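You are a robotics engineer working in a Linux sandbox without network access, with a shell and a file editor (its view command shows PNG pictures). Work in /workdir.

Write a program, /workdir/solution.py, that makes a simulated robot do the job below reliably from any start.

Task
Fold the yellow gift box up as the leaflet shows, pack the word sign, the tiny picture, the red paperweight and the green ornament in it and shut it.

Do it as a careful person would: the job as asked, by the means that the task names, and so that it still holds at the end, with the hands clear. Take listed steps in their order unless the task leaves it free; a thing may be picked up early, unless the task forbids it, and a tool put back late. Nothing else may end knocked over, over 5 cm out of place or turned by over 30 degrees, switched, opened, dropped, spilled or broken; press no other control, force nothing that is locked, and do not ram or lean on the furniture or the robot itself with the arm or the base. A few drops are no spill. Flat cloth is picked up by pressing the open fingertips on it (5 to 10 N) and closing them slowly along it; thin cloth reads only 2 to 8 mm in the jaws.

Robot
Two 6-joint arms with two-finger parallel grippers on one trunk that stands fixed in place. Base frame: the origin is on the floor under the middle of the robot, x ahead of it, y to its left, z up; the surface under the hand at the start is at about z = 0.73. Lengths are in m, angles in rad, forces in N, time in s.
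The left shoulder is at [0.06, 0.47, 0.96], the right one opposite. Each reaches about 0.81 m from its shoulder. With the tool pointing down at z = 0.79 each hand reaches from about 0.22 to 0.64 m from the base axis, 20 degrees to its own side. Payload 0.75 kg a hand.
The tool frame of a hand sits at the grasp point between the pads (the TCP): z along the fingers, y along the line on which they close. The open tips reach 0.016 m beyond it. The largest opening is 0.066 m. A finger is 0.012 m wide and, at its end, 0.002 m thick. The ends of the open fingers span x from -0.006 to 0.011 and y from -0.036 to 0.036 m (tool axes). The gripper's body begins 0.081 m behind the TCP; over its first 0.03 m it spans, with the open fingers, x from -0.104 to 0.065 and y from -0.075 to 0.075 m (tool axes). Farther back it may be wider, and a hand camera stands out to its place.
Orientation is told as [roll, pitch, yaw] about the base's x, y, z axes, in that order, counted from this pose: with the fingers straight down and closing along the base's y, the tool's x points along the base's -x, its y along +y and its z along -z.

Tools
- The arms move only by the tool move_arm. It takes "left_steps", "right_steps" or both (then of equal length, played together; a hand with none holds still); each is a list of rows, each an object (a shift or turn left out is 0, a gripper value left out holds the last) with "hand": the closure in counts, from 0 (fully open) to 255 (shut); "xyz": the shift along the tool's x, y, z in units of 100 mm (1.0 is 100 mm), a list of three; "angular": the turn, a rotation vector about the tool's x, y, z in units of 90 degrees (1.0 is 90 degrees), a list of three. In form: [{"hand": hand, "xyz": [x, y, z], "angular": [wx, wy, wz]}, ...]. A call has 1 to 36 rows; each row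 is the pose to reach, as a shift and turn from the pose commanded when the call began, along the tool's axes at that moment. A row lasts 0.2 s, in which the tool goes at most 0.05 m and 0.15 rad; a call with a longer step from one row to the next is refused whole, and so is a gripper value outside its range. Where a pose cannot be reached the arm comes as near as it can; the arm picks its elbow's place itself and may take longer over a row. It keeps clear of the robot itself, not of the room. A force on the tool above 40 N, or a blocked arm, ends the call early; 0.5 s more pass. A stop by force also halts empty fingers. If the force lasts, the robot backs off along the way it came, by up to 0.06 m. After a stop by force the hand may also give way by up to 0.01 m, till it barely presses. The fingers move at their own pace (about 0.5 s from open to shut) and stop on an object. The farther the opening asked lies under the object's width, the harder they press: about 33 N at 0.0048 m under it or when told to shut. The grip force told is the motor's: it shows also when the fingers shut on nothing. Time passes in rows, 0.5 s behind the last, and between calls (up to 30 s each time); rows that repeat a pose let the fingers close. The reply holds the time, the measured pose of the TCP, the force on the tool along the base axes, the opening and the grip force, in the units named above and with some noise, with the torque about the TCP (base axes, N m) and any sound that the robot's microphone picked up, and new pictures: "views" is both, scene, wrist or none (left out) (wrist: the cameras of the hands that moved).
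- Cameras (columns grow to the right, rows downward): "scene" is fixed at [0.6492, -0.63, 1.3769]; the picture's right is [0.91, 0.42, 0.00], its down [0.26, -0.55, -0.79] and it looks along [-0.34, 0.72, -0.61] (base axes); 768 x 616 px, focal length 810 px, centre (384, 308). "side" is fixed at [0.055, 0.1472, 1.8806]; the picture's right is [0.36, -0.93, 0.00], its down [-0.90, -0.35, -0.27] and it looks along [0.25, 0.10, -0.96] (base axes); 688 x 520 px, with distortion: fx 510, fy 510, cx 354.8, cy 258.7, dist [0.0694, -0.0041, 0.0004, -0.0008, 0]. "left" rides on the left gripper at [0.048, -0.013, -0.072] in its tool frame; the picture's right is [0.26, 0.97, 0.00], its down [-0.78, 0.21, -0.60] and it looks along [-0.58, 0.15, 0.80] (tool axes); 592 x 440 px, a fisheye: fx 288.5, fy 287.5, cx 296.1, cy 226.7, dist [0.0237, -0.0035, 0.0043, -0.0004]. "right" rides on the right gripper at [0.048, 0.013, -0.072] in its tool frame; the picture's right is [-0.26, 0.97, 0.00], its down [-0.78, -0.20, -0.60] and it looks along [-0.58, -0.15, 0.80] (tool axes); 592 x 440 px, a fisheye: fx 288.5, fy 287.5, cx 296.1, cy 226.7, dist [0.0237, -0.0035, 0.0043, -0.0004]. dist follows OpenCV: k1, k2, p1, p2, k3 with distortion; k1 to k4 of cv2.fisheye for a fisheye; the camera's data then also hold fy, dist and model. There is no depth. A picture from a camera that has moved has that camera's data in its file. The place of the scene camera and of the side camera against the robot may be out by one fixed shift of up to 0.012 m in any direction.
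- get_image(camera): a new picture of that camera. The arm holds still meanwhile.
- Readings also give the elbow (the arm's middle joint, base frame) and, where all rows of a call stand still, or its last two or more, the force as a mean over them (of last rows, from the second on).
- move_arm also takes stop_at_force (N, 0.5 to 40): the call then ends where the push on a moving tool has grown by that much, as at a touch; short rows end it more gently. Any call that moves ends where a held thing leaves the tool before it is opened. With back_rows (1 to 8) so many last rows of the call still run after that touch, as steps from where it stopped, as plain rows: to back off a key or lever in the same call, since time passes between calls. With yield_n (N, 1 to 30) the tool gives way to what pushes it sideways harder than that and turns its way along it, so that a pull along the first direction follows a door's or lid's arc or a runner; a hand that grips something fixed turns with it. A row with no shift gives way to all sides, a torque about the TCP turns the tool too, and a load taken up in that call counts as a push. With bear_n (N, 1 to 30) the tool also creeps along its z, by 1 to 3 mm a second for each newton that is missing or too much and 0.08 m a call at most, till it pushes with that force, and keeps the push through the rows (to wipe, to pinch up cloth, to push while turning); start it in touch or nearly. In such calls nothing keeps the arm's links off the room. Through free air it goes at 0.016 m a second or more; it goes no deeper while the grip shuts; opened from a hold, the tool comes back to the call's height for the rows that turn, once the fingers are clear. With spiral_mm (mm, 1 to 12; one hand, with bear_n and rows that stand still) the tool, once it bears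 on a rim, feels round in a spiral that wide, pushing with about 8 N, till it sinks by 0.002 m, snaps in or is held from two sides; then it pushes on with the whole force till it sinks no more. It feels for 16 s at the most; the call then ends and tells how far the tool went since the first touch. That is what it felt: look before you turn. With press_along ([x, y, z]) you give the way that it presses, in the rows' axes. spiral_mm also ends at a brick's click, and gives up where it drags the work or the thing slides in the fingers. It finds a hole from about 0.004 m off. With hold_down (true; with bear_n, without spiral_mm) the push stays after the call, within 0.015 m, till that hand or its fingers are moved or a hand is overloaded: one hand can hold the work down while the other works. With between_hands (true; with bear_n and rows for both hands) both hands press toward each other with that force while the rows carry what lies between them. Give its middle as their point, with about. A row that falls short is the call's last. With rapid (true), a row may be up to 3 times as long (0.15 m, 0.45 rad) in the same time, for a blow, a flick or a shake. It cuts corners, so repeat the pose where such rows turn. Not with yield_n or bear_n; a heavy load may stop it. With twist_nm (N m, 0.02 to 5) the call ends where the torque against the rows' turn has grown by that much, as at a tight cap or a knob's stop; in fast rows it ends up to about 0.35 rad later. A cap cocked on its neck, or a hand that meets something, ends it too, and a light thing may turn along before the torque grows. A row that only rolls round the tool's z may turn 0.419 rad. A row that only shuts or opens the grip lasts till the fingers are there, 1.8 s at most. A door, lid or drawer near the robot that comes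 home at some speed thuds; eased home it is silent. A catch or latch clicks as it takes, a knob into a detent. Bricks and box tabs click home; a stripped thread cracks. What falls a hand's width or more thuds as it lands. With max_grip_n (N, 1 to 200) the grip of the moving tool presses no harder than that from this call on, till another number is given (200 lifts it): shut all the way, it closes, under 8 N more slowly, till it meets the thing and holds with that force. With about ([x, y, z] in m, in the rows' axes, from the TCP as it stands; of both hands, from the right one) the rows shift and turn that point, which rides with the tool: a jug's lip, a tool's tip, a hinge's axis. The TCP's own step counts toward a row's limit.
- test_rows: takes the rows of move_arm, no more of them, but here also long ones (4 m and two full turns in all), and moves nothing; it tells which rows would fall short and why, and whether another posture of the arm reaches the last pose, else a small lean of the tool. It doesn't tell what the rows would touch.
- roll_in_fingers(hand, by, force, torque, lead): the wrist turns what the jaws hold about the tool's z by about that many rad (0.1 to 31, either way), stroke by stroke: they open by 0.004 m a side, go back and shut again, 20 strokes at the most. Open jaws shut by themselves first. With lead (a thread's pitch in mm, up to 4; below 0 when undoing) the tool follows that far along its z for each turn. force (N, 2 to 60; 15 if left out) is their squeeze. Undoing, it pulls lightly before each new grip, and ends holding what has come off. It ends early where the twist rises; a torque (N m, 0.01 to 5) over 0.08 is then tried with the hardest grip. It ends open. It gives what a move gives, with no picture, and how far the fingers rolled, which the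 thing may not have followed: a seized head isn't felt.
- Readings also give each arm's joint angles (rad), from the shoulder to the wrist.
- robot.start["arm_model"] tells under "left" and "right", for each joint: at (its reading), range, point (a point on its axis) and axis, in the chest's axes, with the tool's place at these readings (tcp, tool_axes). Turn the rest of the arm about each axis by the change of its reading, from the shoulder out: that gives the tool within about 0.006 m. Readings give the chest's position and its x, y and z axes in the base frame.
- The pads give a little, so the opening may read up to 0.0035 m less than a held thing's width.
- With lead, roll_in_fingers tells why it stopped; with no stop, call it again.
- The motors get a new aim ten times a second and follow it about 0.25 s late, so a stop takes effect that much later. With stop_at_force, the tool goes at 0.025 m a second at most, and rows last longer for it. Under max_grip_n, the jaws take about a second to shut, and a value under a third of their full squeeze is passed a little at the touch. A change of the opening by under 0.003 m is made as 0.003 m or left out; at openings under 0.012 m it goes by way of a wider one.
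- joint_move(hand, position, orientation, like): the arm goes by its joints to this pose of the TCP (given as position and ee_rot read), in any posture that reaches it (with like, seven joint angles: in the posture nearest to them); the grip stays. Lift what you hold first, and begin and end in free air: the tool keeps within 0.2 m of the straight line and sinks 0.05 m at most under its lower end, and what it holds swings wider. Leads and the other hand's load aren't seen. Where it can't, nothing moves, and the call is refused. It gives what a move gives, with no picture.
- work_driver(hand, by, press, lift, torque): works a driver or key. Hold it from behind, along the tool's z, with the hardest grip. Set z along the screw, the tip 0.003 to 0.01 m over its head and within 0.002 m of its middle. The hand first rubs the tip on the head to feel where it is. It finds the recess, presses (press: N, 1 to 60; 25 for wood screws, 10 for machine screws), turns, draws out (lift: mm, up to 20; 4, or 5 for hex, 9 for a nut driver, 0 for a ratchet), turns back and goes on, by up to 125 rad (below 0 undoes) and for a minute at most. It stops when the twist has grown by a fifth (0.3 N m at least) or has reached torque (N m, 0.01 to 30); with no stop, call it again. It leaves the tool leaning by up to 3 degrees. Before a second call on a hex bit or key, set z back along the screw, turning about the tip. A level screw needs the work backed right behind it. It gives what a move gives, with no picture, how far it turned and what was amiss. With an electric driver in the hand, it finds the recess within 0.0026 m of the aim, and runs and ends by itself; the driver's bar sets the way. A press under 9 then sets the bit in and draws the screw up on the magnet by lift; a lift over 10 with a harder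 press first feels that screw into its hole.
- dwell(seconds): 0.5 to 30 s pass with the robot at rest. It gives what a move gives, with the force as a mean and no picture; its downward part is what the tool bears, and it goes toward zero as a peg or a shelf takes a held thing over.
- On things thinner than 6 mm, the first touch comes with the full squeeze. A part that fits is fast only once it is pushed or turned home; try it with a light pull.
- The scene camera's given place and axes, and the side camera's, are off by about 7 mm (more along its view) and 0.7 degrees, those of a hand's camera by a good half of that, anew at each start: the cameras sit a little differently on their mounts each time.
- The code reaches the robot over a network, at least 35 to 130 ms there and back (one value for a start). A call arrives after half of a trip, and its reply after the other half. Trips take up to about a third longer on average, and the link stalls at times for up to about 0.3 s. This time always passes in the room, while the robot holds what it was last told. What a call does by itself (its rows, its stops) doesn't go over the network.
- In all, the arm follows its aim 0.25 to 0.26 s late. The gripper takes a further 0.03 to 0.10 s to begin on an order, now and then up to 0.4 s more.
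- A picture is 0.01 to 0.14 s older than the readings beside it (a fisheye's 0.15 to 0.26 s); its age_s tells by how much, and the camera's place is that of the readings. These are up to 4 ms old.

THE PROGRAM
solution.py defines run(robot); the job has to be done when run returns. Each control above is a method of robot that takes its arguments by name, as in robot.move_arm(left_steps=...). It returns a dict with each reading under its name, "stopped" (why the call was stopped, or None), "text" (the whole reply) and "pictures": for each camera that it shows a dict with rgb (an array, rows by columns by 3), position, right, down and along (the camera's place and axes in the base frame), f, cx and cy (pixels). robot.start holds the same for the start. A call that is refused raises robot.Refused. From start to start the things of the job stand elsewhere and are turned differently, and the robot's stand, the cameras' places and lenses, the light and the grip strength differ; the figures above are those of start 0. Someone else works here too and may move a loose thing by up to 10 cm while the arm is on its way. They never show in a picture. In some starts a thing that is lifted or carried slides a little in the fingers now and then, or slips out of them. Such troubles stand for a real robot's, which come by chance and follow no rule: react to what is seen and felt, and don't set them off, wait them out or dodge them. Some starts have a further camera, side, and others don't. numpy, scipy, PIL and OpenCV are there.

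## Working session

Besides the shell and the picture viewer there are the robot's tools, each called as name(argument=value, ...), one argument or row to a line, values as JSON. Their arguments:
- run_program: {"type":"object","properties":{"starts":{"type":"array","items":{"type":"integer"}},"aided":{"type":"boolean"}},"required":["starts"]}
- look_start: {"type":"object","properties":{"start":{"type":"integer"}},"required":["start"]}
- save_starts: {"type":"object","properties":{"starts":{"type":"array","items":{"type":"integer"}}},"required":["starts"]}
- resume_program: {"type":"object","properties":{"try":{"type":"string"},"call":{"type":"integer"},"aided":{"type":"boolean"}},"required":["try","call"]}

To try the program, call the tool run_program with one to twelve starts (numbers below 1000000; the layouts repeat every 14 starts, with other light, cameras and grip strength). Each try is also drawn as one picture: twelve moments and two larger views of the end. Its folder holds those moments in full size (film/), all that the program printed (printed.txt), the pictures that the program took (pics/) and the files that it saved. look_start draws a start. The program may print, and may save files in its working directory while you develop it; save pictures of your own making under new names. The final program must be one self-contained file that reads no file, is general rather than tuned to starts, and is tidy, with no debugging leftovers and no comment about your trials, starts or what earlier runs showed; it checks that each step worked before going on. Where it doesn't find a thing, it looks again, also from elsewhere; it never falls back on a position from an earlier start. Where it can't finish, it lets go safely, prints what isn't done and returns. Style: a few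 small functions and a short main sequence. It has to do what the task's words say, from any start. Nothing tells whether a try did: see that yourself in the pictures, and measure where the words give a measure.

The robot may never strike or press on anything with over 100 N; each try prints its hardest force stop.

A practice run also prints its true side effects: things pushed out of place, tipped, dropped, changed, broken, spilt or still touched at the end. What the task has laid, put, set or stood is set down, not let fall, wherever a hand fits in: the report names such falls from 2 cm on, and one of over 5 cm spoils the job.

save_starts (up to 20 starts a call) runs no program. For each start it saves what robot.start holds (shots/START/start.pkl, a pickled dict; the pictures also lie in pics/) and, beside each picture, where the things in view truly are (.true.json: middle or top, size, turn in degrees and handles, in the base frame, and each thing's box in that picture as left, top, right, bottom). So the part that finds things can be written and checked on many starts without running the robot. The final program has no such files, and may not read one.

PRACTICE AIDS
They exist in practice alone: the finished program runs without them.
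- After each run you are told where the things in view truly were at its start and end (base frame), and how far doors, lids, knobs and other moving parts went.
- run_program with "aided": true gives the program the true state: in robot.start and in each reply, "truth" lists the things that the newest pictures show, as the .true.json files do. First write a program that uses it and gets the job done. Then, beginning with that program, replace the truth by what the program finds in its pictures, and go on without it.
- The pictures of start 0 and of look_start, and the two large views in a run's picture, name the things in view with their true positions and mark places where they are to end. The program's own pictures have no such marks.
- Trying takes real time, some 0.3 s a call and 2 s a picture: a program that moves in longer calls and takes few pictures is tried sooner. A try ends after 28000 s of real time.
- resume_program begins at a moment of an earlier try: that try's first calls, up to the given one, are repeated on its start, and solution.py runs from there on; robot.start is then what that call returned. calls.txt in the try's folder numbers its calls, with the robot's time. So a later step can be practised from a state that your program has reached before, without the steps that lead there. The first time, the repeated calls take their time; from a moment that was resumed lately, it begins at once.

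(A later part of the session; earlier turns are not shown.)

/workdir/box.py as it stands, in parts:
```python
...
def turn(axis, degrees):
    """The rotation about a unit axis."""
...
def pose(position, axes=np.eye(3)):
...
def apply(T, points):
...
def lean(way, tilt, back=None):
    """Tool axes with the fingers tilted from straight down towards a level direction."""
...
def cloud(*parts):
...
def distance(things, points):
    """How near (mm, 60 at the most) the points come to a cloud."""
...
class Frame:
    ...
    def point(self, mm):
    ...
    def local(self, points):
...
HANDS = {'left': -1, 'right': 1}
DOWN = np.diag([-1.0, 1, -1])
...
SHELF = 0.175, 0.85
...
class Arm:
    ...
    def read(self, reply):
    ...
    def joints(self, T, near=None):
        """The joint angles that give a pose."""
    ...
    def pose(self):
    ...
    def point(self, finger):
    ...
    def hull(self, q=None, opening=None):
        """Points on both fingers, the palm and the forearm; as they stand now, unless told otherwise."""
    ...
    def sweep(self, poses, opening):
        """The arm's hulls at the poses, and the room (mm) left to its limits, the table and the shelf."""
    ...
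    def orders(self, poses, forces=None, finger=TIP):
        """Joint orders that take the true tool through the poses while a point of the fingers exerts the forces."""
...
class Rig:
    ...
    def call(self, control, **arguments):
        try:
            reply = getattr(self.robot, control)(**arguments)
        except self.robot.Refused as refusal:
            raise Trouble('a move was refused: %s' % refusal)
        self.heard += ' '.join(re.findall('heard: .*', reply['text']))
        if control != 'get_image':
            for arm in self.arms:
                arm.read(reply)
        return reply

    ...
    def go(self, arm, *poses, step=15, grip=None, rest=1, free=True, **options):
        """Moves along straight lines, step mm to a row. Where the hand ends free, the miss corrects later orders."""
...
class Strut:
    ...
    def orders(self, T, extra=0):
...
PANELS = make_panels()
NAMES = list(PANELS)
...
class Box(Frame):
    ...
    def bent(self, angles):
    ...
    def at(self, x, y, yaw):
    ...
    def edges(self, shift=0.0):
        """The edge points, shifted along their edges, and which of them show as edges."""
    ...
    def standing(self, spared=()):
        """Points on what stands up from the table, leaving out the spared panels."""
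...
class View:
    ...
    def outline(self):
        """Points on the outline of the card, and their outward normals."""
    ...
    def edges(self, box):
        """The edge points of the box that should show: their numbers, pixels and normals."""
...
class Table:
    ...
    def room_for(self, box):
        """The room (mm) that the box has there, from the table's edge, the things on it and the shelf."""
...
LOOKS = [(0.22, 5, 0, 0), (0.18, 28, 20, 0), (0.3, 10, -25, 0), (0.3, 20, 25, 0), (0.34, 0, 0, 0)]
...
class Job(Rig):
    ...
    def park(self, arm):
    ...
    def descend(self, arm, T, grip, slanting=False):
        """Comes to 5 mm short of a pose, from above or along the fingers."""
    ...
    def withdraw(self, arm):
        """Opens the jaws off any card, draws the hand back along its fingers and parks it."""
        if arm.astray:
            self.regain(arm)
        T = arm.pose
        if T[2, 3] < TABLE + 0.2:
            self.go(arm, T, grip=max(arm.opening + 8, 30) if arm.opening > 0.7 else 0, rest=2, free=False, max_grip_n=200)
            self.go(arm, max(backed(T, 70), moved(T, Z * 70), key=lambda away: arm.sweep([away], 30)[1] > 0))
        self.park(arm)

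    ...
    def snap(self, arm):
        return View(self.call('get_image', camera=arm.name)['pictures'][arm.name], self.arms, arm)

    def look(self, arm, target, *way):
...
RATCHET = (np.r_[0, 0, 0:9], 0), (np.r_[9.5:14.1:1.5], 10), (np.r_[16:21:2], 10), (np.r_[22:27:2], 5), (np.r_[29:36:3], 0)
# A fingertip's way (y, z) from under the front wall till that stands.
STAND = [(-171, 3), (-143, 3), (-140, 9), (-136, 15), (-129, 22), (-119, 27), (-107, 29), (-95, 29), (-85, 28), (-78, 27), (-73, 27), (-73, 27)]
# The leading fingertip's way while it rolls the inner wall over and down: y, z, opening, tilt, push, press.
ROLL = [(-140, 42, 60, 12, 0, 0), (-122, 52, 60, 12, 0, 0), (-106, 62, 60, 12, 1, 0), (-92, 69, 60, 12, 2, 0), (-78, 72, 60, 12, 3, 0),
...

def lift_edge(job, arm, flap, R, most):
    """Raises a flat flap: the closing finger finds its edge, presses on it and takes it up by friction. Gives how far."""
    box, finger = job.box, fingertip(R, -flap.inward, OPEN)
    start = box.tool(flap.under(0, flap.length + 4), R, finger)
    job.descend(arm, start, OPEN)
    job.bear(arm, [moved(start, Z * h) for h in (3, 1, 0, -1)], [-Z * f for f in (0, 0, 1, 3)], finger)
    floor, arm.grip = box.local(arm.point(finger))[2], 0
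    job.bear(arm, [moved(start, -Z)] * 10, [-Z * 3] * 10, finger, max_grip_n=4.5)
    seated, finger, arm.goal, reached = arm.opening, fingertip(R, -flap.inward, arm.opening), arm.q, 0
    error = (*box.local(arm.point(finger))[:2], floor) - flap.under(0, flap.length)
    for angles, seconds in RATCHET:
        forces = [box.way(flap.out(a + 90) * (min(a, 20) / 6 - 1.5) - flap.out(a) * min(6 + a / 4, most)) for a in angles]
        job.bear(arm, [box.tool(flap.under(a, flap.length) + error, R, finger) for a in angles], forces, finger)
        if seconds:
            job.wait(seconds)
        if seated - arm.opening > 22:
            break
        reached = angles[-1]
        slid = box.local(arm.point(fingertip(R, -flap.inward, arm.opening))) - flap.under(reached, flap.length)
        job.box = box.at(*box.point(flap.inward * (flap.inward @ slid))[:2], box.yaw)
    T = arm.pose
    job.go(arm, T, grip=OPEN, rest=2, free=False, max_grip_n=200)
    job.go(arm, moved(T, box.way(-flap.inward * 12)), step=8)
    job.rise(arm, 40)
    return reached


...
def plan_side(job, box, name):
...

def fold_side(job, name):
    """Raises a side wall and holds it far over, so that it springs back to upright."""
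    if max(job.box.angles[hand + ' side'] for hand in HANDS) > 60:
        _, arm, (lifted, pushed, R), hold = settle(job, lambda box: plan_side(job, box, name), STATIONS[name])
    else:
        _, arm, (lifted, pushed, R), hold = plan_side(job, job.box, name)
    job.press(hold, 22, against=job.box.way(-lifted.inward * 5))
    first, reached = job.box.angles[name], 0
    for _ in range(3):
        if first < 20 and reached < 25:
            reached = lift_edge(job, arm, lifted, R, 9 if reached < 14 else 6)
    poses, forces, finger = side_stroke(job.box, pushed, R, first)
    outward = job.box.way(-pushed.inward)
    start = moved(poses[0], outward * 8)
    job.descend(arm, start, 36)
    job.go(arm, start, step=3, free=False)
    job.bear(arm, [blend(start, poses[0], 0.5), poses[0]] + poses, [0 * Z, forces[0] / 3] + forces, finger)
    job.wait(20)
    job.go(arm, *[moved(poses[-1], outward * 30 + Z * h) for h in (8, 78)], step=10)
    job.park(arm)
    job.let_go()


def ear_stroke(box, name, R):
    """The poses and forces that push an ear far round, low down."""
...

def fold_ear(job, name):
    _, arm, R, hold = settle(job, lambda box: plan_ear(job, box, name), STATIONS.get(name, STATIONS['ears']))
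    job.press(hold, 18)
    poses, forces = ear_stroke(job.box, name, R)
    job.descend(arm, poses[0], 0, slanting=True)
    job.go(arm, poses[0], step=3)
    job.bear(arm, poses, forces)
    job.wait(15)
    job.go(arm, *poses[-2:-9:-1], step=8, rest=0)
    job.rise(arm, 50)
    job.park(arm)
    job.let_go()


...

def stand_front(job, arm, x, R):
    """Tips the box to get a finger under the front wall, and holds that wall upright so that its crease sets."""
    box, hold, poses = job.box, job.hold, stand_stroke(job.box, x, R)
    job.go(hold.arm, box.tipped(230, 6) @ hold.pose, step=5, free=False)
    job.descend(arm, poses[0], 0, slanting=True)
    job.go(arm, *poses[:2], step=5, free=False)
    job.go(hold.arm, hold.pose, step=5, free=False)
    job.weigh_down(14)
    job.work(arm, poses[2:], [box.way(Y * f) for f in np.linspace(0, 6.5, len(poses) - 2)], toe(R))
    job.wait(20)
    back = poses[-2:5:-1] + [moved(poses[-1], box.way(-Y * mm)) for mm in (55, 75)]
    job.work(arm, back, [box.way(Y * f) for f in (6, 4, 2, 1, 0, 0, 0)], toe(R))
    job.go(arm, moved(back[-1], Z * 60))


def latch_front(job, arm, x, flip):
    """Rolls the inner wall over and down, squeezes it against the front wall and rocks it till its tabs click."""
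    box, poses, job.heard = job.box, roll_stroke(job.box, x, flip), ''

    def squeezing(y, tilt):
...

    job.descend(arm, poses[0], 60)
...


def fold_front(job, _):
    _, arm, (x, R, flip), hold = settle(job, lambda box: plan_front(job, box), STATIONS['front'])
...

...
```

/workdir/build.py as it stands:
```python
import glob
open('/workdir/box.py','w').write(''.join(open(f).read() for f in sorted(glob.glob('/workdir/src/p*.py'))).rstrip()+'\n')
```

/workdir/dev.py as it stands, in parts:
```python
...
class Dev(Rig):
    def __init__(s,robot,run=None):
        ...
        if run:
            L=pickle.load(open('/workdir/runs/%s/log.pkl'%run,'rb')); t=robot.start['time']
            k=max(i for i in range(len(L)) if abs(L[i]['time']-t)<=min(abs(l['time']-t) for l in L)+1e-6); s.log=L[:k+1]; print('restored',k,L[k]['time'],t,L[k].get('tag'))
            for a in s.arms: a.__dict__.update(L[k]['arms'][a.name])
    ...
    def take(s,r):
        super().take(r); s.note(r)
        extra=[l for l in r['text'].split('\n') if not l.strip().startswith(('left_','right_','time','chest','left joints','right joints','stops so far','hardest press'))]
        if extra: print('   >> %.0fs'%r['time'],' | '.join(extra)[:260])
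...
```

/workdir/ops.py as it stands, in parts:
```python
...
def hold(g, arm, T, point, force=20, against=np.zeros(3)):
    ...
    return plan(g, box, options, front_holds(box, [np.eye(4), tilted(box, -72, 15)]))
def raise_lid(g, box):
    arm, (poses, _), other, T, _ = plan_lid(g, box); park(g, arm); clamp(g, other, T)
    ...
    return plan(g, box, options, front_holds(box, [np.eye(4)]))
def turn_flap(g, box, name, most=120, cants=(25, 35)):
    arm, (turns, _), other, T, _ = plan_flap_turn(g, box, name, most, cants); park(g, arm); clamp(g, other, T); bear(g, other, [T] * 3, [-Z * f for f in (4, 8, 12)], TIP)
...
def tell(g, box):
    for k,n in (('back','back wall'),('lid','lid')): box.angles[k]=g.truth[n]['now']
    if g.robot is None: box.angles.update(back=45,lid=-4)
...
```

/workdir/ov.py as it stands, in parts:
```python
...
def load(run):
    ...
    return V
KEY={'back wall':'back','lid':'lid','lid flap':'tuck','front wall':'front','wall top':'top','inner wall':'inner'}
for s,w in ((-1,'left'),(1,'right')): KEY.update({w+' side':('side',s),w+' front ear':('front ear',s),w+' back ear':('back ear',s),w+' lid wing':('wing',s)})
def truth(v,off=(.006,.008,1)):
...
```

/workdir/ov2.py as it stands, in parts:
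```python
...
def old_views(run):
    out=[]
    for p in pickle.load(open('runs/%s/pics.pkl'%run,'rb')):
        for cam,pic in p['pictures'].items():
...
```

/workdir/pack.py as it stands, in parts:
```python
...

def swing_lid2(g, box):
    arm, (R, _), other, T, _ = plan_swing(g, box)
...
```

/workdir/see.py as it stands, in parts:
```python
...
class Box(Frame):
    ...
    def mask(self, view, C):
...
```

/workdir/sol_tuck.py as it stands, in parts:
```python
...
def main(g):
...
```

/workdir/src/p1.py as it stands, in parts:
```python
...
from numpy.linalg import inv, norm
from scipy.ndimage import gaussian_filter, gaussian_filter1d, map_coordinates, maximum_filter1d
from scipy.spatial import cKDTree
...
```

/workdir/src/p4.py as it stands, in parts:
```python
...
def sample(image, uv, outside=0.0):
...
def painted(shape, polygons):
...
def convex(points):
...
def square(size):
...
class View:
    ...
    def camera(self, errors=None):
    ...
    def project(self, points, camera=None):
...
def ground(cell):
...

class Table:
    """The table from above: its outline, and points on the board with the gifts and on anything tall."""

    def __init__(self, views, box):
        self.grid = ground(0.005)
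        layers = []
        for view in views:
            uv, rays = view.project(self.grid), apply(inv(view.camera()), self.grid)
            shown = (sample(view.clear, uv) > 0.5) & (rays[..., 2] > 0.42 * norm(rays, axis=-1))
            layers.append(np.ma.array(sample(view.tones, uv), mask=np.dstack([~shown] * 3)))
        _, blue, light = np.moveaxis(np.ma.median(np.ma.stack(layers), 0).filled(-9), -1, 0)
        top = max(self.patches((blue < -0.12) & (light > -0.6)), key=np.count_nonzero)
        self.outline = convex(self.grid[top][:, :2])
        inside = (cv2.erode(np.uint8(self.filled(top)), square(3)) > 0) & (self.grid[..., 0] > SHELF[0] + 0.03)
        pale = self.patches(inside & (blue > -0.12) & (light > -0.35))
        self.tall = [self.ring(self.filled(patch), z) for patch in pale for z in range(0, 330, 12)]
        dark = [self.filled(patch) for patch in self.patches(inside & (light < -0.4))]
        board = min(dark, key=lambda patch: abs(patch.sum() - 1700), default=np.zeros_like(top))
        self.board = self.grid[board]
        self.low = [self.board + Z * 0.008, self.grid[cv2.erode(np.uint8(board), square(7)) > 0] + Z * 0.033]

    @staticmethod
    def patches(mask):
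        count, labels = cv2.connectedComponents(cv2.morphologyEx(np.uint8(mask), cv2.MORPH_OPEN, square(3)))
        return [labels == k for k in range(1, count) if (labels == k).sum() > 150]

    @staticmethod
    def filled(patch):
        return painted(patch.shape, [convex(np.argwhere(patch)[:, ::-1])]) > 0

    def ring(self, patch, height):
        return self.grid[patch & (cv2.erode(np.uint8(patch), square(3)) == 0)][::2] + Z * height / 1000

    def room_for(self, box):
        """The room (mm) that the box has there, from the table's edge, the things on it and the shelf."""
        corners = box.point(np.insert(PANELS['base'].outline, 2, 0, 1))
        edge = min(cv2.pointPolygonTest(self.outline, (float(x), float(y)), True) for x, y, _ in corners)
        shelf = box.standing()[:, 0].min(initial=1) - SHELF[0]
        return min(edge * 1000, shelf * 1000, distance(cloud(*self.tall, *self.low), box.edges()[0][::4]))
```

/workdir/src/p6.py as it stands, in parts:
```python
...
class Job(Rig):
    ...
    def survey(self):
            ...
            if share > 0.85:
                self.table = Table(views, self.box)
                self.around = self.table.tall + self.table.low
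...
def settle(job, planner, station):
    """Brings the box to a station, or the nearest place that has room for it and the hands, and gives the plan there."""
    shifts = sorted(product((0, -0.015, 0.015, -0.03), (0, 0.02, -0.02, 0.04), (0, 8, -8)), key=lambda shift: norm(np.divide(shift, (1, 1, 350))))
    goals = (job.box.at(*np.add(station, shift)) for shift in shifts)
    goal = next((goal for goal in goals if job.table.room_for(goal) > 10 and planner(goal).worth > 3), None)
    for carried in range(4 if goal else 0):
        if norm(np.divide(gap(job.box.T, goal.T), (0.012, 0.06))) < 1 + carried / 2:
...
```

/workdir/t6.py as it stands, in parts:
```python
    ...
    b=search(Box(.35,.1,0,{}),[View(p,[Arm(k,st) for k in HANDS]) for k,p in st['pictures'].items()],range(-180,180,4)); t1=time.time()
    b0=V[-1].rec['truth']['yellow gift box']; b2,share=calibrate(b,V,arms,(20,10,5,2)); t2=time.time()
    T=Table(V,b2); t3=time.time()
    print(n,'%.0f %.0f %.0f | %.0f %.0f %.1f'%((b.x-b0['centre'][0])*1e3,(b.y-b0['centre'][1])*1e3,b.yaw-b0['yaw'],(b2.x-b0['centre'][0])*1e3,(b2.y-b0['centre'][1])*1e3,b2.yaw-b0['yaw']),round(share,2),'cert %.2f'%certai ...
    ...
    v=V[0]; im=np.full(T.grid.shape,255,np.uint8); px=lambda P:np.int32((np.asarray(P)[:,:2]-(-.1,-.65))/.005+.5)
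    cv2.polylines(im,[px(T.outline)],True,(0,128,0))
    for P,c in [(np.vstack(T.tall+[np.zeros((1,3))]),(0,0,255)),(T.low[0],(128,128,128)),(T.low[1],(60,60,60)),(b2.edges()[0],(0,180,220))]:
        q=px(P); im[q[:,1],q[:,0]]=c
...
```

```bash
cd /workdir; df -h . | tail -1; du -sh runs; cat > dev2.py <<'E'
"""Development wrapper: logs estimates against the truth, saves state for resuming."""
import pickle, copy, traceback, time, sys, os
import box as B
from box import *
np.set_printoptions(precision=3,suppress=True,linewidth=200)
TRUE={'front':'front wall','top':'wall top','inner':'inner wall','back':'back wall','lid':'lid','tuck':'lid flap','left wing':'left lid wing','right wing':'right lid wing'}
def short(n): return {'lid':'LID','tuck':'TK','front':'FW','back':'BW','top':'WT','inner':'IW'}.get(n) or ''.join(w[0] for w in n.split()).upper()
class Dev(Job):
    def __init__(s,robot,run=None):
        super().__init__(robot); s.D=D=type('D',(),{})(); D.log=[]; D.truth={}; D.pics=[]; D.n=0; D.time=robot.start['time']; D.out=open('log.txt','w'); D.reply=robot.start; D.t0=time.time(); D.peek=True
        if run:
            L=pickle.load(open('/workdir/runs/%s/log.pkl'%run,'rb')); t=robot.start['time']
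            k=max(i for i in range(len(L)) if abs(L[i]['time']-t)<=min(abs(l['time']-t) for l in L)+1e-6); D.log=L[:k+1]
            s.__dict__.update(pickle.loads(L[k]['state'])); s.table,s.around=[l for l in D.log if l.get('table')][-1]['table']; D.truth=L[k]['truth']; D.n=L[k]['n']; s.say('restored',k,L[k]['time'],t,L[k].get('tag'))
        else: s.note(robot.start)
    def say(s,*a): print(*a,file=s.D.out,flush=True)
    def state(s): return pickle.dumps({k:v for k,v in s.__dict__.items() if k not in('robot','D','table','around')})
    def note(s,r):
        D=s.D; D.time=r.get('time',D.time)
        for t in r.get('truth',[]): D.truth[t['name'].replace('yellow gift box ','')]=t
    def mark(s,tag,quiet=False):
        D=s.D; D.log.append(dict(time=D.time,n=D.n,state=s.state(),truth=dict(D.truth),tag=tag,table=(s.table,s.around) if s.table and not any(l.get('table') and l['table'][0] is s.table for l in D.log) else None))
        if not quiet: s.say('== %s: call %d, %.0f s, real %.0f'%(tag,D.n,D.time,time.time()-D.t0))
    def call(s,control,**kw):
        D=s.D; r=super().call(control,**kw); D.n+=1; s.note(r)
        if control=='get_image':
            for cam,p in r['pictures'].items(): D.pics.append(dict(n=D.n,cam=cam,picture={**p,'rgb':cv2.imencode('.png',p['rgb'])[1]},state=s.state(),truth=dict(D.truth)))
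        else:
            D.reply=r; extra=[l for l in r['text'].split('\n') if not l.strip().startswith(('left_','right_','time','chest','left joints','right joints','stops so far','hardest press'))]
            if extra: s.say('   >> call %d'%D.n,' | '.join(extra)[:200])
        return r
    def play(s,orders,**kw):
        N=max(map(len,orders.values())); m=1e9
        for i in list(range(0,N,3))+[N-1]:
            H=[np.vstack(a.hull((orders[a][min(i,len(orders[a])-1)]-a.load-a.sag if a in orders else a.q)+a.offset)) for a in s.arms]; m=min(m,distance(cloud(H[0]),H[1]))
        if m<10: s.say('   !! hands within %.0f mm at call %d'%(m,s.D.n))
        return super().play(orders,**kw)
    def true(s,n):
        t=s.D.truth.get(TRUE.get(n,n)) or s.D.truth.get(n+' wall'); return t['now'] if t and 'now' in t else np.nan
    def angles(s,names=NAMES[1:]): return ' '.join('%s%.0f'%(short(n),s.true(n)) for n in names if abs(s.true(n))>.5)
    def info(s):
        t=s.D.truth.get('yellow gift box'); return '(%.3f %.3f %.1f tilt %s)'%(*t['centre'][:2],t['yaw'],t['tilt']) if t else ''
    def peek(s,tag=''):
        if s.D.peek and s.D.truth: s.call('get_image',camera='scene'); s.say('  ',tag,s.angles(),s.info(),'open %.1f %.1f'%(s.left.opening,s.right.opening))
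    def wait(s,seconds):
        super().wait(seconds)
        if seconds>10 or getattr(s.D,'peek_all',0): s.peek('held')
    def survey(s):
        super().survey(); s.say('survey',round(s.box.x,3),round(s.box.y,3),round(s.box.yaw,1),s.info(),len(s.table.board)); s.mark('survey')
    def observe(s,expected={},*a,**k):
        n=len(s.D.pics); super().observe(expected,*a,**k); b=s.box
        s.say('  seen %.3f %.3f %.1f'%(b.x,b.y,b.yaw),s.info(),' '.join('%s %.0f/%.0f'%(short(k),b.angles[k],s.true(k)) for k in NAMES[1:] if k in expected or abs(b.angles[k]-s.true(k))>7),'views %d cert %.2f'%(len(s.D.pics)-n,B.last_cert),'call %d'%s.D.n); s.mark('seen',True)
    def save(s): pickle.dump(s.D.log,open('log.pkl','wb')); pickle.dump(s.D.pics,open('pics.pkl','wb'))
def traced(g,name,show=lambda r,a:''):
    f=getattr(B,name)
    def w(*a,**k):
        r=f(*a,**k); t=show(r,a)
        if t is not None: g.say('  %s'%name,t)
        return r
    setattr(B,name,w)
def stepped(g,name):
    f=getattr(B,name)
    def w(job,*a):
        g.mark('%s %s'%(name,a[0] if a and isinstance(a[0],str) else ''))
        try: return f(job,*a)
        except Trouble as t: g.say('  TROUBLE',t,[(x.name,x.lineno) for x in traceback.extract_tb(t.__traceback__)[1:4]]); raise
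    setattr(B,name,w)
def tell(p,box):
    if not p.arm: return 'none'
    h=p.hold; return '%.0f %s hold %s'%(p.worth,p.arm.name,(box.local(apply(h.pose,h.finger/1000)).round(),(box.T[:3,:3].T@h.pose[:3,2]).round(2)))
def instrument(g):
    import importlib
    cert=B.certainty
    def c(*a): B.last_cert=cert(*a); return B.last_cert
    B.certainty=c; B.print=lambda *a:(g.say('  PRINT',*a),print(*a))
    traced(g,'lift_edge',lambda r,a:r); traced(g,'settle',lambda r,a:tell(r,g.box))
    for n in ('fold_side','fold_ear','fold_front','stand_front','latch_front','carry','raise_lid','turn_flap','mash_flap','pack_gift','shut_lid','swing_lid','tuck_in'):
        if hasattr(B,n): stepped(g,n)
def drive(robot,main,run=None):
    import importlib; keep=dict(B.__dict__)
    g=Dev(robot,run); instrument(g)
    try: main(g); g.mark('end')
    except Exception as e: g.say('FAILED',repr(e),[(f.name,f.lineno) for f in traceback.extract_tb(e.__traceback__)]); print('FAILED',repr(e))
    finally: g.save(); B.__dict__.update(keep)
class Stub:
    Refused=KeyError
    def __init__(s,n): s.start=pickle.load(open('/workdir/shots/%d/start.pkl'%n,'rb'))
class Dry(Job):
    """Follows orders perfectly, to check plans offline."""
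    def __init__(s,n):
        super().__init__(Stub(1)); s.box,s.table=pickle.load(open('/workdir/tables.pkl','rb'))[n]; s.around=s.table.tall+s.table.low; s.calls=0; s.heard='click'; s.near=60
        for a in s.arms: a.q=a.goal=a.joints(pose([0.3,-0.3*a.side,0.98],DOWN))
    def play(s,orders,**kw):
        N=max(map(len,orders.values()))
        for i in list(range(0,N,3))+[N-1]:
            H=[np.vstack(a.hull((orders[a][min(i,len(orders[a])-1)]-a.load-a.sag if a in orders else a.q)+a.offset)) for a in s.arms]; m=distance(cloud(H[0]),H[1]); s.near=min(s.near,m)
            if m<10: print('   !! hands %.0f'%m,[f.name for f in traceback.extract_stack()[-5:-1]])
        for a in orders: a.q=a.goal; a.opening=a.grip if a.grip else 40 if kw.get('max_grip_n',200)<10 or a.opening==40 else 0
        s.calls+=1
    def clamp(s,arm,T,opening=46): s.descend(arm,T,opening,slanting=True); s.go(arm,T,grip=0); arm.opening=3
    def wait(s,t): pass
    def snap(s,arm): pass
    def observe(s,expected={}):
        free=[a for a in s.arms if not s.hold or a is not s.hold.arm]; spot=np.mean([PANELS[name].outline.mean(0) for name in expected or ['base']], 0) / 2
        for arm,way in zip(free*2,LOOKS[:2]):
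            try: s.look(arm,s.box.point((*spot,20)),*way)
            except Trouble as t: print('   look:',t)
            if len(free)>1: s.park(arm)
        s.box=s.box.bent(expected)
E
cat > t8.py <<'E'
from dev2 import *
from multiprocessing import Pool
def f(n):
    g=Dry(n); t=time.time()
    return n,[(h,tell(plan_side(g,g.box,h+' side'),g.box)) for h in HANDS],round(time.time()-t)
if __name__=='__main__':
    for r in Pool(2).map(f,sorted(pickle.load(open('tables.pkl','rb')))): print(r)
E
OMP_NUM_THREADS=1 python3 t8.py
```

```text
/dev/vda        252G  3.4G   78G   5% /
1.9G	runs
(0, [('left', 'none'), ('right', '17 left hold (array([-25., -10.,   3.]), array([ 0.07,  0.64, -0.77]))')], 1)
(2, [('left', 'none'), ('right', '13 right hold (array([-25.,  10.,   3.]), array([-0.01, -0.64, -0.77]))')], 3)
(3, [('left', 'none'), ('right', '5 right hold (array([-25.,  10.,   3.]), array([-0.09, -0.64, -0.77]))')], 4)
(4, [('left', 'none'), ('right', '5 left hold (array([  0., -10.,   3.]), array([ 0.25,  0.59, -0.77]))')], 1)
(5, [('left', '24 left hold (array([25., 10.,  3.]), array([-0.51, -0.4 , -0.77]))'), ('right', '24 right hold (array([-25.,  10.,   3.]), array([ 0.47, -0.43, -0.77]))')], 5)
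(6, [('left', 'none'), ('right', '22 left hold (array([-25., -20.,   3.]), array([ 0.16,  0.62, -0.77]))')], 0)
(7, [('left', '15 left hold (array([ 25., -20.,   3.]), array([-0.34,  0.55, -0.77]))'), ('right', 'none')], 0)
(8, [('left', '25 left hold (array([ 25., -10.,   3.]), array([-0.54,  0.35, -0.77]))'), ('right', 'none')], 1)
(9, [('left', '7 left hold (array([ 25., -20.,   3.]), array([ 0.08,  0.64, -0.77]))'), ('right', '12 left hold (array([-25., -20.,   3.]), array([ 0.08,  0.64, -0.77]))')], 0)
(10, [('left', '25 left hold (array([ 25., -10.,   3.]), array([-0.39,  0.51, -0.77]))'), ('right', 'none')], 2)
(11, [('left', '25 left hold (array([ 25., -10.,   3.]), array([-0.58,  0.28, -0.77]))'), ('right', '14 right hold (array([-25.,  10.,   3.]), array([ 0.3 , -0.57, -0.77]))')], 3)
(13, [('left', '11 left hold (array([ 25., -20.,   3.]), array([-0.49,  0.41, -0.77]))'), ('right', 'none')], 1)
```

```bash
cd /workdir; cat > t9.py <<'E'
from dev2 import *
from multiprocessing import Pool
import io,contextlib
def f(n):
    g=Dry(n); t=time.time(); o=io.StringIO(); keep=dict(B.__dict__)
    g.say=lambda *a:print(*a,end=';'); 
    traced(g,'settle',lambda r,a:'%.3f %.3f %.0f %s'%(g.box.x,g.box.y,g.box.yaw,tell(r,g.box).replace('array','').replace(' ','')[:34])); traced(g,'carry',lambda r,a:'')
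    with contextlib.redirect_stdout(o):
        try: exec(sys.argv[1],B.__dict__,dict(g=g))
        except Exception as e: print('FAILED',repr(e),[(f.name,f.lineno) for f in traceback.extract_tb(e.__traceback__)])
    B.__dict__.update(keep)
    return '%d: %s calls %d near %.0f t %.0f'%(n,o.getvalue().replace('  settle',''),g.calls,g.near,time.time()-t)
if __name__=='__main__':
    for r in Pool(2).map(f,eval(sys.argv[2])): print(r)
E
OMP_NUM_THREADS=1 python3 t9.py "fold_walls(g)" "[0,3,5,8]"
```

```text
0:   carry ; 0.329 0.135 -47 14lefthold(([25.,-20.,3.]),([-0.25;  carry ; 0.370 0.115 -25 12righthold(([0.,20.,3.]),([0.16,-; 0.370 0.115 -25 28lefthold(([0.,-20.,3.]),([0.02,0; 0.370 0.115 -25 28lefthold(([0.,-20.,3.]),([0.02,0;  carry ; 0.390 0.150 -8 13righthold(([0.,20.,3.]),([0.14,-;  carry ; 0.370 0.080 -26 19righthold(([-86.,40.,20.]),([0.0; calls 248 near 19 t 28
3:    !! hands 8 ['fold_walls', 'insist', 'fold_side', 'go']
  carry ; 0.329 0.135 -47 14lefthold(([25.,-20.,3.]),([-0.25;  carry ; 0.370 0.115 -25 27righthold(([0.,20.,3.]),([0.22,-; 0.370 0.115 -25 28lefthold(([0.,-20.,3.]),([0.02,0; 0.370 0.115 -25 28lefthold(([0.,-20.,3.]),([0.02,0;  carry ; 0.390 0.150 -8 13righthold(([0.,20.,3.]),([0.14,-;  carry ; 0.370 0.080 -26 19righthold(([-86.,40.,20.]),([0.0; calls 248 near 8 t 36
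5:   carry ; 0.330 0.165 -12 22lefthold(([-25.,-20.,3.]),([0.12;  carry ; 0.370 0.115 -25 27righthold(([0.,20.,3.]),([0.22,-; 0.370 0.115 -25 28lefthold(([0.,-20.,3.]),([0.02,0; 0.370 0.115 -25 28lefthold(([0.,-20.,3.]),([0.02,0;  carry ; 0.390 0.150 -8 13righthold(([0.,20.,3.]),([0.14,-;  carry ; 0.370 0.080 -26 19righthold(([-86.,40.,20.]),([0.0; calls 248 near 25 t 39
8:   carry ; 0.330 0.165 -12 22lefthold(([-25.,-20.,3.]),([0.12;  carry ; 0.370 0.115 -25 23righthold(([0.,20.,3.]),([0.33,-; 0.370 0.115 -25 28lefthold(([0.,-20.,3.]),([0.02,0; 0.370 0.115 -25 28lefthold(([0.,-20.,3.]),([0.02,0;  carry ; 0.390 0.150 -8 13righthold(([0.,20.,3.]),([0.14,-;  carry ; 0.370 0.080 -26 19righthold(([-86.,40.,20.]),([0.0; calls 248 near 25 t 23
```

```bash
cd /workdir; cat > scan2.py <<'E'
from dev2 import *
from multiprocessing import Pool
S={'left side':92,'right side':92}; E0={**S,**{e:-35 for e in NAMES if 'ear' in e}}; E1={**S,**{e:88 for e in NAMES if 'ear' in e}}
F={**E1,'front':89,'top':80,'inner':100}
g=Dry(1 if 0 else 2); g.around=[]
def f(a):
    b=Box(*a[1:],eval(sys.argv[2])); p=eval(sys.argv[1],globals(),dict(b=b)); return p.worth
if __name__=='__main__':
    xs,ys,yaws=eval(sys.argv[3]); R=np.array(Pool(2).map(f,[(0,x,y,w) for w in yaws for x in xs for y in ys])).reshape(len(yaws),len(xs),len(ys))
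    T=pickle.load(open('tables.pkl','rb'))
    print('y:',ys)
    for w,M in zip(yaws,R):
        for x,r in zip(xs,M): print(w,x,' '.join('%3.0f'%v for v in r),'  room',' '.join('%3.0f'%min(t.room_for(Box(x,y,w,eval(sys.argv[2]))) for _,t in T.values()) for y in ys))
E
export OMP_NUM_THREADS=1; python3 scan2.py "plan_front(g,b)" E1 "[.34,.355,.37],[.06,.08,.1],[-18,-26,-34]"; python3 scan2.py "plan_ear(g,b,'left front ear')" "{**E1,'left front ear':-35}" "[.36,.375,.39],[.115,.135,.15],[-8,-16,-25]";  python3 scan2.py "plan_ear(g,b,'right front ear')" "E0" "[.36,.375,.39],[.115,.135,.15],[-8,-16,-25]"
```

```text
y: [0.06, 0.08, 0.1]
-18 0.34   5   5   5   room   8  11  20
-18 0.355  18  18  18   room   6   8  11
-18 0.37  23  23  19   room   2   6   8
-26 0.34   0   0   0   room  18  28  36
-26 0.355   3   3   3   room   9  15  24
-26 0.37  19  19  12   room   2   8  15
-34 0.34   0   0   0   room  29  42  53
-34 0.355   0   0   0   room  18  30  42
-34 0.37   0   0   0   room   9  18  31
y: [0.115, 0.135, 0.15]
-8 0.36   0   0   0   room   8  10  18
-8 0.375   0   0   0   room   8   8   9
-8 0.39  13  13  13   room   8   8   8
-16 0.36   0   0   0   room  11  22  30
-16 0.375   0   0   0   room   8  11  20
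-16 0.39   0   0   0   room   8   8  11
-25 0.36   0   0   0   room  28  35  35
-25 0.375   0   0   0   room  16  29  36
-25 0.39   0   0   0   room   9  17  26
y: [0.115, 0.135, 0.15]
-8 0.36  28  28  28   room   3   3  10
-8 0.375  28  28  28   room   3   3   3
-8 0.39  28  27  25   room   1   3   3
-16 0.36  28  28  28   room   3   7  15
-16 0.375  28  28  28   room   3   3   5
-16 0.39  28  28  28   room   2   3   3
-25 0.36  27  27  27   room   5  17  25
-25 0.375  27  27  27   room   3   5  14
-25 0.39  27  27  28   room   3   3   5
```

```bash
cd /workdir; cat > t10.py <<'E'
from scan2 import *
import json
T=pickle.load(open('tables.pkl','rb'))
for st,ang in (((.37,.115,-25),E0),((.39,.15,-8),E1),((.355,.08,-26),E1),((.36,.08,-22),E1),((.328,.13,-18),F),((.315,.08,-42),F),((.329,.135,-47),{'right side':92}),((.315,.165,-20),{'left side':92})):
    b=Box(*st,ang); P=b.edges()[0][::4]
    print(st,' '.join('%d:%.0f/%.0f'%(n,distance(cloud(*t.low),P),distance(cloud(*t.tall),P)) for n,(_,t) in T.items()))
name='left front ear'; b=Box(.375,.135,-16,{**E1,name:-35}); s,end=-1,-1
for swing, tilt, spin in product((0, -20, 20, -35), (40, 30, 50), (0, 180)):
    R = lean(turn(Z, swing * s * end) @ Y * -end, tilt) @ turn(Z, spin); poses = ear_stroke(b, name, R)[0]; poses=poses[::6]+poses[-1:]
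    out=[]
    for arm in g.arms:
        try:
            Q=np.array([arm.joints(T) for T in poses]); out.append('%s %.0f q5 %.2f q4 %.1f..%.1f q6 %.1f..%.1f'%(arm.name,arm.sweep(poses,0)[1],Q[:,4].min(),Q[:,3].min(),Q[:,3].max(),Q[:,5].min(),Q[:,5].max()))
        except Trouble: out.append('far')
    print(swing,tilt,spin,out)
E
python3 t10.py
```

```text
(0.37, 0.115, -25) 0:12/60 2:11/60 3:21/60 4:52/60 5:60/60 6:14/60 7:3/60 8:14/60 9:25/60 10:42/60 11:32/60 13:14/60
(0.39, 0.15, -8) 0:10/60 2:8/60 3:22/53 4:46/38 5:60/60 6:15/60 7:8/60 8:22/57 9:26/60 10:47/48 11:35/60 13:14/60
(0.355, 0.08, -26) 0:40/60 2:32/60 3:28/60 4:60/60 5:60/60 6:28/60 7:15/60 8:40/60 9:42/60 10:60/60 11:30/60 13:31/60
(0.36, 0.08, -22) 0:32/60 2:24/60 3:17/60 4:60/60 5:60/60 6:17/60 7:8/60 8:29/60 9:30/60 10:58/60 11:17/60 13:18/60
(0.328, 0.13, -18) 0:60/60 2:60/60 3:60/60 4:60/60 5:60/60 6:60/60 7:60/60 8:60/60 9:60/60 10:60/60 11:60/60 13:60/60
(0.315, 0.08, -42) 0:60/60 2:60/60 3:60/60 4:60/60 5:60/60 6:60/60 7:60/60 8:60/60 9:60/60 10:60/60 11:60/60 13:60/60
(0.329, 0.135, -47) 0:60/60 2:60/60 3:60/60 4:60/60 5:60/60 6:60/60 7:60/60 8:60/60 9:60/60 10:60/60 11:60/60 13:60/60
(0.315, 0.165, -20) 0:60/60 2:60/60 3:60/60 4:60/40 5:60/60 6:60/60 7:60/60 8:60/60 9:60/60 10:60/60 11:60/60 13:60/60
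0 40 0 ['left -38 q5 1.57 q4 -0.4..-0.3 q6 2.6..2.7', 'right -inf q5 0.03 q4 0.6..1.8 q6 -1.9..-0.6']
0 40 180 ['left -39 q5 1.57 q4 -0.4..-0.3 q6 -0.6..-0.4', 'right -inf q5 0.03 q4 0.6..1.8 q6 1.2..2.5']
0 30 0 ['left -34 q5 1.36 q4 -0.3..-0.3 q6 2.6..2.7', 'right -34 q5 0.28 q4 0.0..0.2 q6 -0.4..-0.1']
0 30 180 ['left -35 q5 1.36 q4 -0.3..-0.3 q6 -0.6..-0.4', 'right -35 q5 0.28 q4 0.0..0.2 q6 2.8..3.1']
0 50 0 ['left -inf q5 1.77 q4 -0.5..-0.4 q6 2.5..2.7', 'right -45 q5 0.19 q4 2.4..3.1 q6 -3.1..-2.6']
0 50 180 ['left -inf q5 1.77 q4 -0.5..-0.4 q6 -0.6..-0.4', 'right -45 q5 0.19 q4 2.4..3.1 q6 0.0..0.6']
-20 40 0 ['left -48 q5 1.35 q4 -0.6..-0.5 q6 2.4..2.5', 'right -48 q5 0.19 q4 -1.5..-0.8 q6 1.0..1.8']
-20 40 180 ['left -69 q5 1.35 q4 -0.6..-0.5 q6 -0.7..-0.6', 'right -69 q5 0.19 q4 -1.5..-0.8 q6 -2.1..-1.4']
-20 30 0 ['left -37 q5 1.19 q4 -0.5..-0.4 q6 2.4..2.5', 'right -37 q5 0.34 q4 -0.5..-0.3 q6 0.5..0.8']
-20 30 180 ['left -57 q5 1.19 q4 -0.5..-0.4 q6 -0.8..-0.6', 'right -57 q5 0.34 q4 -0.5..-0.3 q6 -2.6..-2.3']
-20 50 0 ['left -57 q5 1.52 q4 -0.7..-0.6 q6 2.4..2.6', 'right -57 q5 0.26 q4 -2.3..-2.0 q6 2.2..2.6']
-20 50 180 ['left -77 q5 1.52 q4 -0.7..-0.6 q6 -0.7..-0.6', 'right -77 q5 0.26 q4 -2.3..-2.0 q6 -0.9..-0.5']
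20 40 0 ['left -17 q5 1.72 q4 -0.3..-0.2 q6 2.8..2.9', 'right -17 q5 0.32 q4 0.9..1.3 q6 -1.7..-1.3']
20 40 180 ['left -17 q5 1.72 q4 -0.3..-0.2 q6 -0.4..-0.2', 'right -17 q5 0.32 q4 0.9..1.3 q6 1.4..1.8']
20 30 0 ['left -17 q5 1.47 q4 -0.2..-0.1 q6 2.8..2.9', 'right -17 q5 0.45 q4 0.5..0.6 q6 -1.1..-0.9']
20 30 180 ['left -18 q5 1.47 q4 -0.2..-0.1 q6 -0.4..-0.2', 'right -18 q5 0.45 q4 0.5..0.6 q6 2.1..2.3']
20 50 0 ['far', 'right -16 q5 0.41 q4 1.5..2.0 q6 -2.4..-2.0']
20 50 180 ['far', 'right -16 q5 0.41 q4 1.5..2.0 q6 0.8..1.2']
-35 40 0 ['left -51 q5 1.18 q4 -0.7..-0.6 q6 2.3..2.5', 'right -51 q5 0.42 q4 -1.2..-0.9 q6 1.4..1.8']
-35 40 180 ['left -87 q5 1.18 q4 -0.7..-0.6 q6 -0.8..-0.7', 'right -87 q5 0.42 q4 -1.2..-0.9 q6 -1.8..-1.4']
-35 30 0 ['left -43 q5 1.04 q4 -0.6..-0.5 q6 2.2..2.4', 'right -43 q5 0.50 q4 -0.7..-0.5 q6 0.9..1.2']
-35 30 180 ['left -70 q5 1.04 q4 -0.6..-0.5 q6 -0.9..-0.8', 'right -70 q5 0.50 q4 -0.7..-0.5 q6 -2.2..-2.0']
-35 50 0 ['left -57 q5 1.32 q4 -0.8..-0.7 q6 2.4..2.5', 'right -57 q5 0.48 q4 -1.8..-1.5 q6 2.0..2.3']
-35 50 180 ['left -102 q5 1.32 q4 -0.8..-0.7 q6 -0.8..-0.6', 'right -102 q5 0.48 q4 -1.8..-1.5 q6 -1.2..-0.9']
```

```bash
cd /workdir; export OMP_NUM_THREADS=1; python3 scan2.py "plan_ear(g,b,'left front ear')" "{**E1,'left front ear':-35}" "[.40,.42,.44,.46],[.14,.17,.2,.23],[-10,-20,-30,-40]";  python3 scan2.py "plan_ear(g,b,'right front ear')" "E0" "[.35,.38,.41,.44],[.14,.17,.2,.23],[-15,-25,-35]"
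```

```text
y: [0.14, 0.17, 0.2, 0.23]
-10 0.4  19  19  11   0   room   8   8   0   0
-10 0.42  25  21  20  10   room   8   8   0   0
-10 0.44  28  28  21   3   room   8   6   0   0
-10 0.46  28  27  14   0   room   8   1   0   1
-20 0.4   0   0   0   0   room   8  12   1   1
-20 0.42  22  22  10   0   room   8   9   1   1
-20 0.44  25  21  12   0   room   8   7   1   0
-20 0.46  26  26   3   0   room   8   1   1   1
-30 0.4   0   0   0   0   room  23  26   1   1
-30 0.42   4   3   0   0   room  10  16   2   0
-30 0.44  25  17   4   0   room   8   6   2   1
-30 0.46  25  19   7   0   room   3   0   0   0
-40 0.4   0   0   0   0   room  29  20   1   1
-40 0.42   0   0   0   0   room  13  12   2   1
-40 0.44  14  12   0   0   room   2   3   1   1
-40 0.46  26   7   0   0   room   1   2   1   1
y: [0.14, 0.17, 0.2, 0.23]
-15 0.35  28  28  25  13   room  16  25   2   1
-15 0.38  28  28  19   0   room   3  13   3   0
-15 0.41  28  21   5   0   room   3   3   0   0
-15 0.44  25   7   0   0   room   3   3   0   0
-25 0.35  27  27  26  17   room  25  20   2   1
-25 0.38  27  28  26  11   room   5  18   2   1
-25 0.41  28  28  17   0   room   3   3   1   0
-25 0.44  28  21   8   0   room   3   3   1   0
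-35 0.35  26  27  27  24   room  19  19  11   0
-35 0.38  27  27  25  14   room  20  34   7   1
-35 0.41  27  25  23   0   room   3  14   2   0
-35 0.44  27  27   9   0   room   3   3   2   1
```

```bash
cd /workdir; python3 - <<'E'
s=open('src/p4.py').read()
a=s.index("class Table:"); 
s=s[:a]+'''class Table:
    """The table from above: its top, the board with the gifts, and points on that and on anything tall."""

    def __init__(self, views):
        self.grid, layers = ground(0.005), []
        for view in views:
            uv, rays = view.project(self.grid), apply(inv(view.camera()), self.grid)
            shown = (sample(view.clear, uv) > 0.5) & (rays[..., 2] > 0.42 * norm(rays, axis=-1))
            layers.append(np.ma.array(sample(view.tones, uv), mask=np.dstack([~shown] * 3)))
        _, blue, light = np.moveaxis(np.ma.median(np.ma.stack(layers), 0).filled(-9), -1, 0)
        top = max(self.patches((blue < -0.12) & (light > -0.6)), key=np.count_nonzero, default=light > -9)
        inside = (self.depth(top) > 7) & (self.grid[..., 0] > SHELF[0] + 0.03)
        tall = self.patches(inside & (blue > -0.12) & (light > -0.35))
        board = min(self.patches(inside & (light < -0.4)), key=lambda patch: abs(patch.sum() - 1700), default=top & False)
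        self.margin, self.free, self.board = self.depth(top), -self.depth(np.any([board, *tall], 0)), self.grid[board]
        self.low = [self.board + Z * 0.008, self.grid[self.depth(board) > 17] + Z * 0.033]
        self.tall = [self.grid[patch & (self.depth(patch) < 6)][::2] + Z * z for patch in tall for z in np.arange(0, 0.33, 0.012)]

    @staticmethod
    def patches(mask):
        """The larger connected parts of a mask, filled out to convex ones."""
        count, labels = cv2.connectedComponents(cv2.morphologyEx(np.uint8(mask), cv2.MORPH_OPEN, square(3)))
        parts = [np.argwhere(labels == k)[:, ::-1] for k in range(1, count)]
        return [painted(mask.shape, [convex(part)]) > 0 for part in parts if len(part) > 150]

    @staticmethod
    def depth(patch):
        """How far (mm) each cell lies inside a patch; below zero outside it."""
        return 5 * (distance_transform_edt(patch) - distance_transform_edt(~patch))

    def room_for(self, box):
        """The room (mm) that the box has there, from the table's edge, the things on it and the shelf."""
        corners = box.point(np.insert(PANELS['base'].outline, 2, 0, 1))
        rooms = [sample(layer, (points - self.grid[0, 0])[:, :2] / 0.005).min() for layer, points in ((self.margin, corners), (self.free, box.edges()[0]))]
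        return min(*rooms, (box.standing()[:, 0].min(initial=1) - SHELF[0] + 0.015) * 1000)


'''
open('src/p4.py','w').write(s)
s=open('src/p1.py').read().replace("import gaussian_filter,","import distance_transform_edt, gaussian_filter,"); open('src/p1.py','w').write(s)
s=open('src/p6.py').read().replace("Table(views, self.box)","Table(views)")
old=s[s.index("    shifts = sorted(product("):s.index("    for carried in range(4")]
s=s.replace(old,'''    shifts = product((0, -15, 15, -30, 30), (0, 15, -15, 30, -30), (0, 7, -7, 14, -14))
    goals = [(norm((x, y, 2.5 * yaw)), job.box.at(*np.add(station, (x / 1000, y / 1000, yaw)))) for x, y, yaw in shifts]
    goals.sort(key=lambda option: option[0] + 3 * max(0, 15 - job.table.room_for(option[1])))
    goal = next((goal for _, goal in goals[:60] if planner(goal).worth > 8), None)
''')
open('src/p6.py','w').write(s)
s=open('t6.py').read().replace("Table(V,b2)","Table(V)").replace("    cv2.polylines(im,[px(T.outline)],True,(0,128,0))\n","    im[T.margin<0]=200\n"); open('t6.py','w').write(s)
E
python3 build.py; python3 t6.py | cut -d'|' -f2 | cut -c10-; export OMP_NUM_THREADS=1; python3 scan2.py "plan_front(g,b)" E1 "[.35,.365,.38,.395],[.06,.08,.1,.12],[-18,-26,-34]";  python3 scan2.py "plan_ear(g,b,'left front ear')" "{**E1,'left front ear':-35}" "[.41,.425,.44],[.13,.145,.16,.175],[-15,-22,-29]"; python3 scan2.py "plan_side(g,b,'right side')" "{'left side':92,'left front ear':-35,'left back ear':-35}" "[.30,.315,.33,.345],[.135,.15,.165,.18],[-6,-13,-20,-27]"; python3 scan2.py "plan_side(g,b,'left side')" "{'right side':92,'right front ear':-35,'right back ear':-35}" "[.33,.35,.37,.39],[.09,.11,.135,.16],[-47,-55,-65]"
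```

```text
 0.96 cert 0.87 1596 room 38 t 2.8 3.2 0.7
.4 0.97 cert 0.87 1738 room 43 t 2.8 3.2 0.6
0.94 cert 0.81 1794 room 18 t 2.8 3.2 0.6
.4 0.94 cert 0.76 1664 room 42 t 2.8 3.2 0.8
.1 0.95 cert 0.90 1811 room 21 t 3.0 3.1 0.6
0.97 cert 0.89 1814 room 63 t 2.9 3.3 0.6
 0.96 cert 0.91 1821 room 69 t 3.1 3.3 0.6
4 0.94 cert 0.86 1655 room 52 t 3.0 3.4 0.7
 0.97 cert 0.91 1754 room 42 t 3.0 3.4 0.6
0.97 cert 0.91 1776 room 14 t 2.9 3.3 0.4
0.97 cert 0.91 1763 room 8 t 2.6 2.0 0.3
 0.95 cert 0.88 1817 room 87 t 1.7 1.8 0.4
y: [0.06, 0.08, 0.1, 0.12]
-18 0.35  13  13  13   7   room -13  -6  11  21
-18 0.365  19  19  17   0   room -25 -18  -6  11
-18 0.38  23  23  14   0   room -35 -29 -18  -5
-18 0.395  23  24   6   0   room -47 -41 -29 -16
-26 0.35   0   0   0   0   room   8  18  27  39
-26 0.365  14  14  14   0   room  -8   4  15  27
-26 0.38  19  19   9   0   room -21 -12   4  15
-26 0.395  23  22   0   0   room -32 -24 -12   4
-34 0.35   0   0   0   0   room  21  33  44  58
-34 0.365   0   0   0   0   room   9  21  34  45
-34 0.38   0   0   0   0   room  -7   9  22  34
-34 0.395  14  14   0   0   room -18  -6  10  22
y: [0.13, 0.145, 0.16, 0.175]
-15 0.41  20  20  20  20   room -27 -19  -9   5
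-15 0.425  25  25  25  17   room -39 -30 -20 -13
-15 0.44  26  26  27  28   room -52 -41 -32 -23
-22 0.41   7   7   7   7   room -15  -4   8  14
-22 0.425  23  23  23  20   room -25 -15  -8   7
-22 0.44  25  25  23  18   room -36 -28 -18  -9
-29 0.41   0   0   0   0   room   6  14  25  17
-29 0.425  11  11  11  10   room -11   3  12  10
-29 0.44  25  25  24  16   room -22 -11  -3   1
y: [0.135, 0.15, 0.165, 0.18]
-6 0.3  11  11  11  11   room  14  14  14  14
-6 0.315  20  20  21  21   room  29  29  29  20
-6 0.33  22  22  22  22   room  18  27  30  15
-6 0.345  20  22  22  22   room   6  15  26  13
-13 0.3   9   9   9   9   room   3   3   3   3
-13 0.315  18  18  18  18   room  18  18  18  18
-13 0.33  19  22  22  22   room  22  33  33  20
-13 0.345  20  22  22  22   room  12  20  30  17
-20 0.3   7   7   7   7   room  -5  -5  -5  -5
-20 0.315  16  15  14  14   room  10  10  10  10
-20 0.33  19  22  22  22   room  25  25  25  21
-20 0.345  22  22  22  22   room  17  28  30  16
-27 0.3   5   5   5   5   room -12 -12 -12 -12
-27 0.315  10   9   9   9   room   3   3   3   3
-27 0.33  14  13  13  13   room  18  18  18  17
-27 0.345  16  15  14  13   room  25  33  24  11
y: [0.09, 0.11, 0.135, 0.16]
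-47 0.33  11  11  14  15   room  45  50  50  50
-47 0.35  10  15  19  20   room  35  47  57  53
-47 0.37  12  20  20  18   room  19  30  37  44
-47 0.39  17  22  22  21   room   4  11  19  27
-55 0.33  12  12  15  15   room  26  44  53  49
-55 0.35  12  12  18  21   room  22  33  39  47
-55 0.37  12  14  21  15   room  13  13  20  28
-55 0.39  12  16  21  14   room -10 -11   1   9
-65 0.33  14  14  18  18   room   1  22  38  46
-65 0.35  15  16  18  21   room  -5  11  19  27
-65 0.37  15  17  21  16   room -17 -10  -3   8
-65 0.39  16  18  21  17   room -34 -29 -21 -14
```

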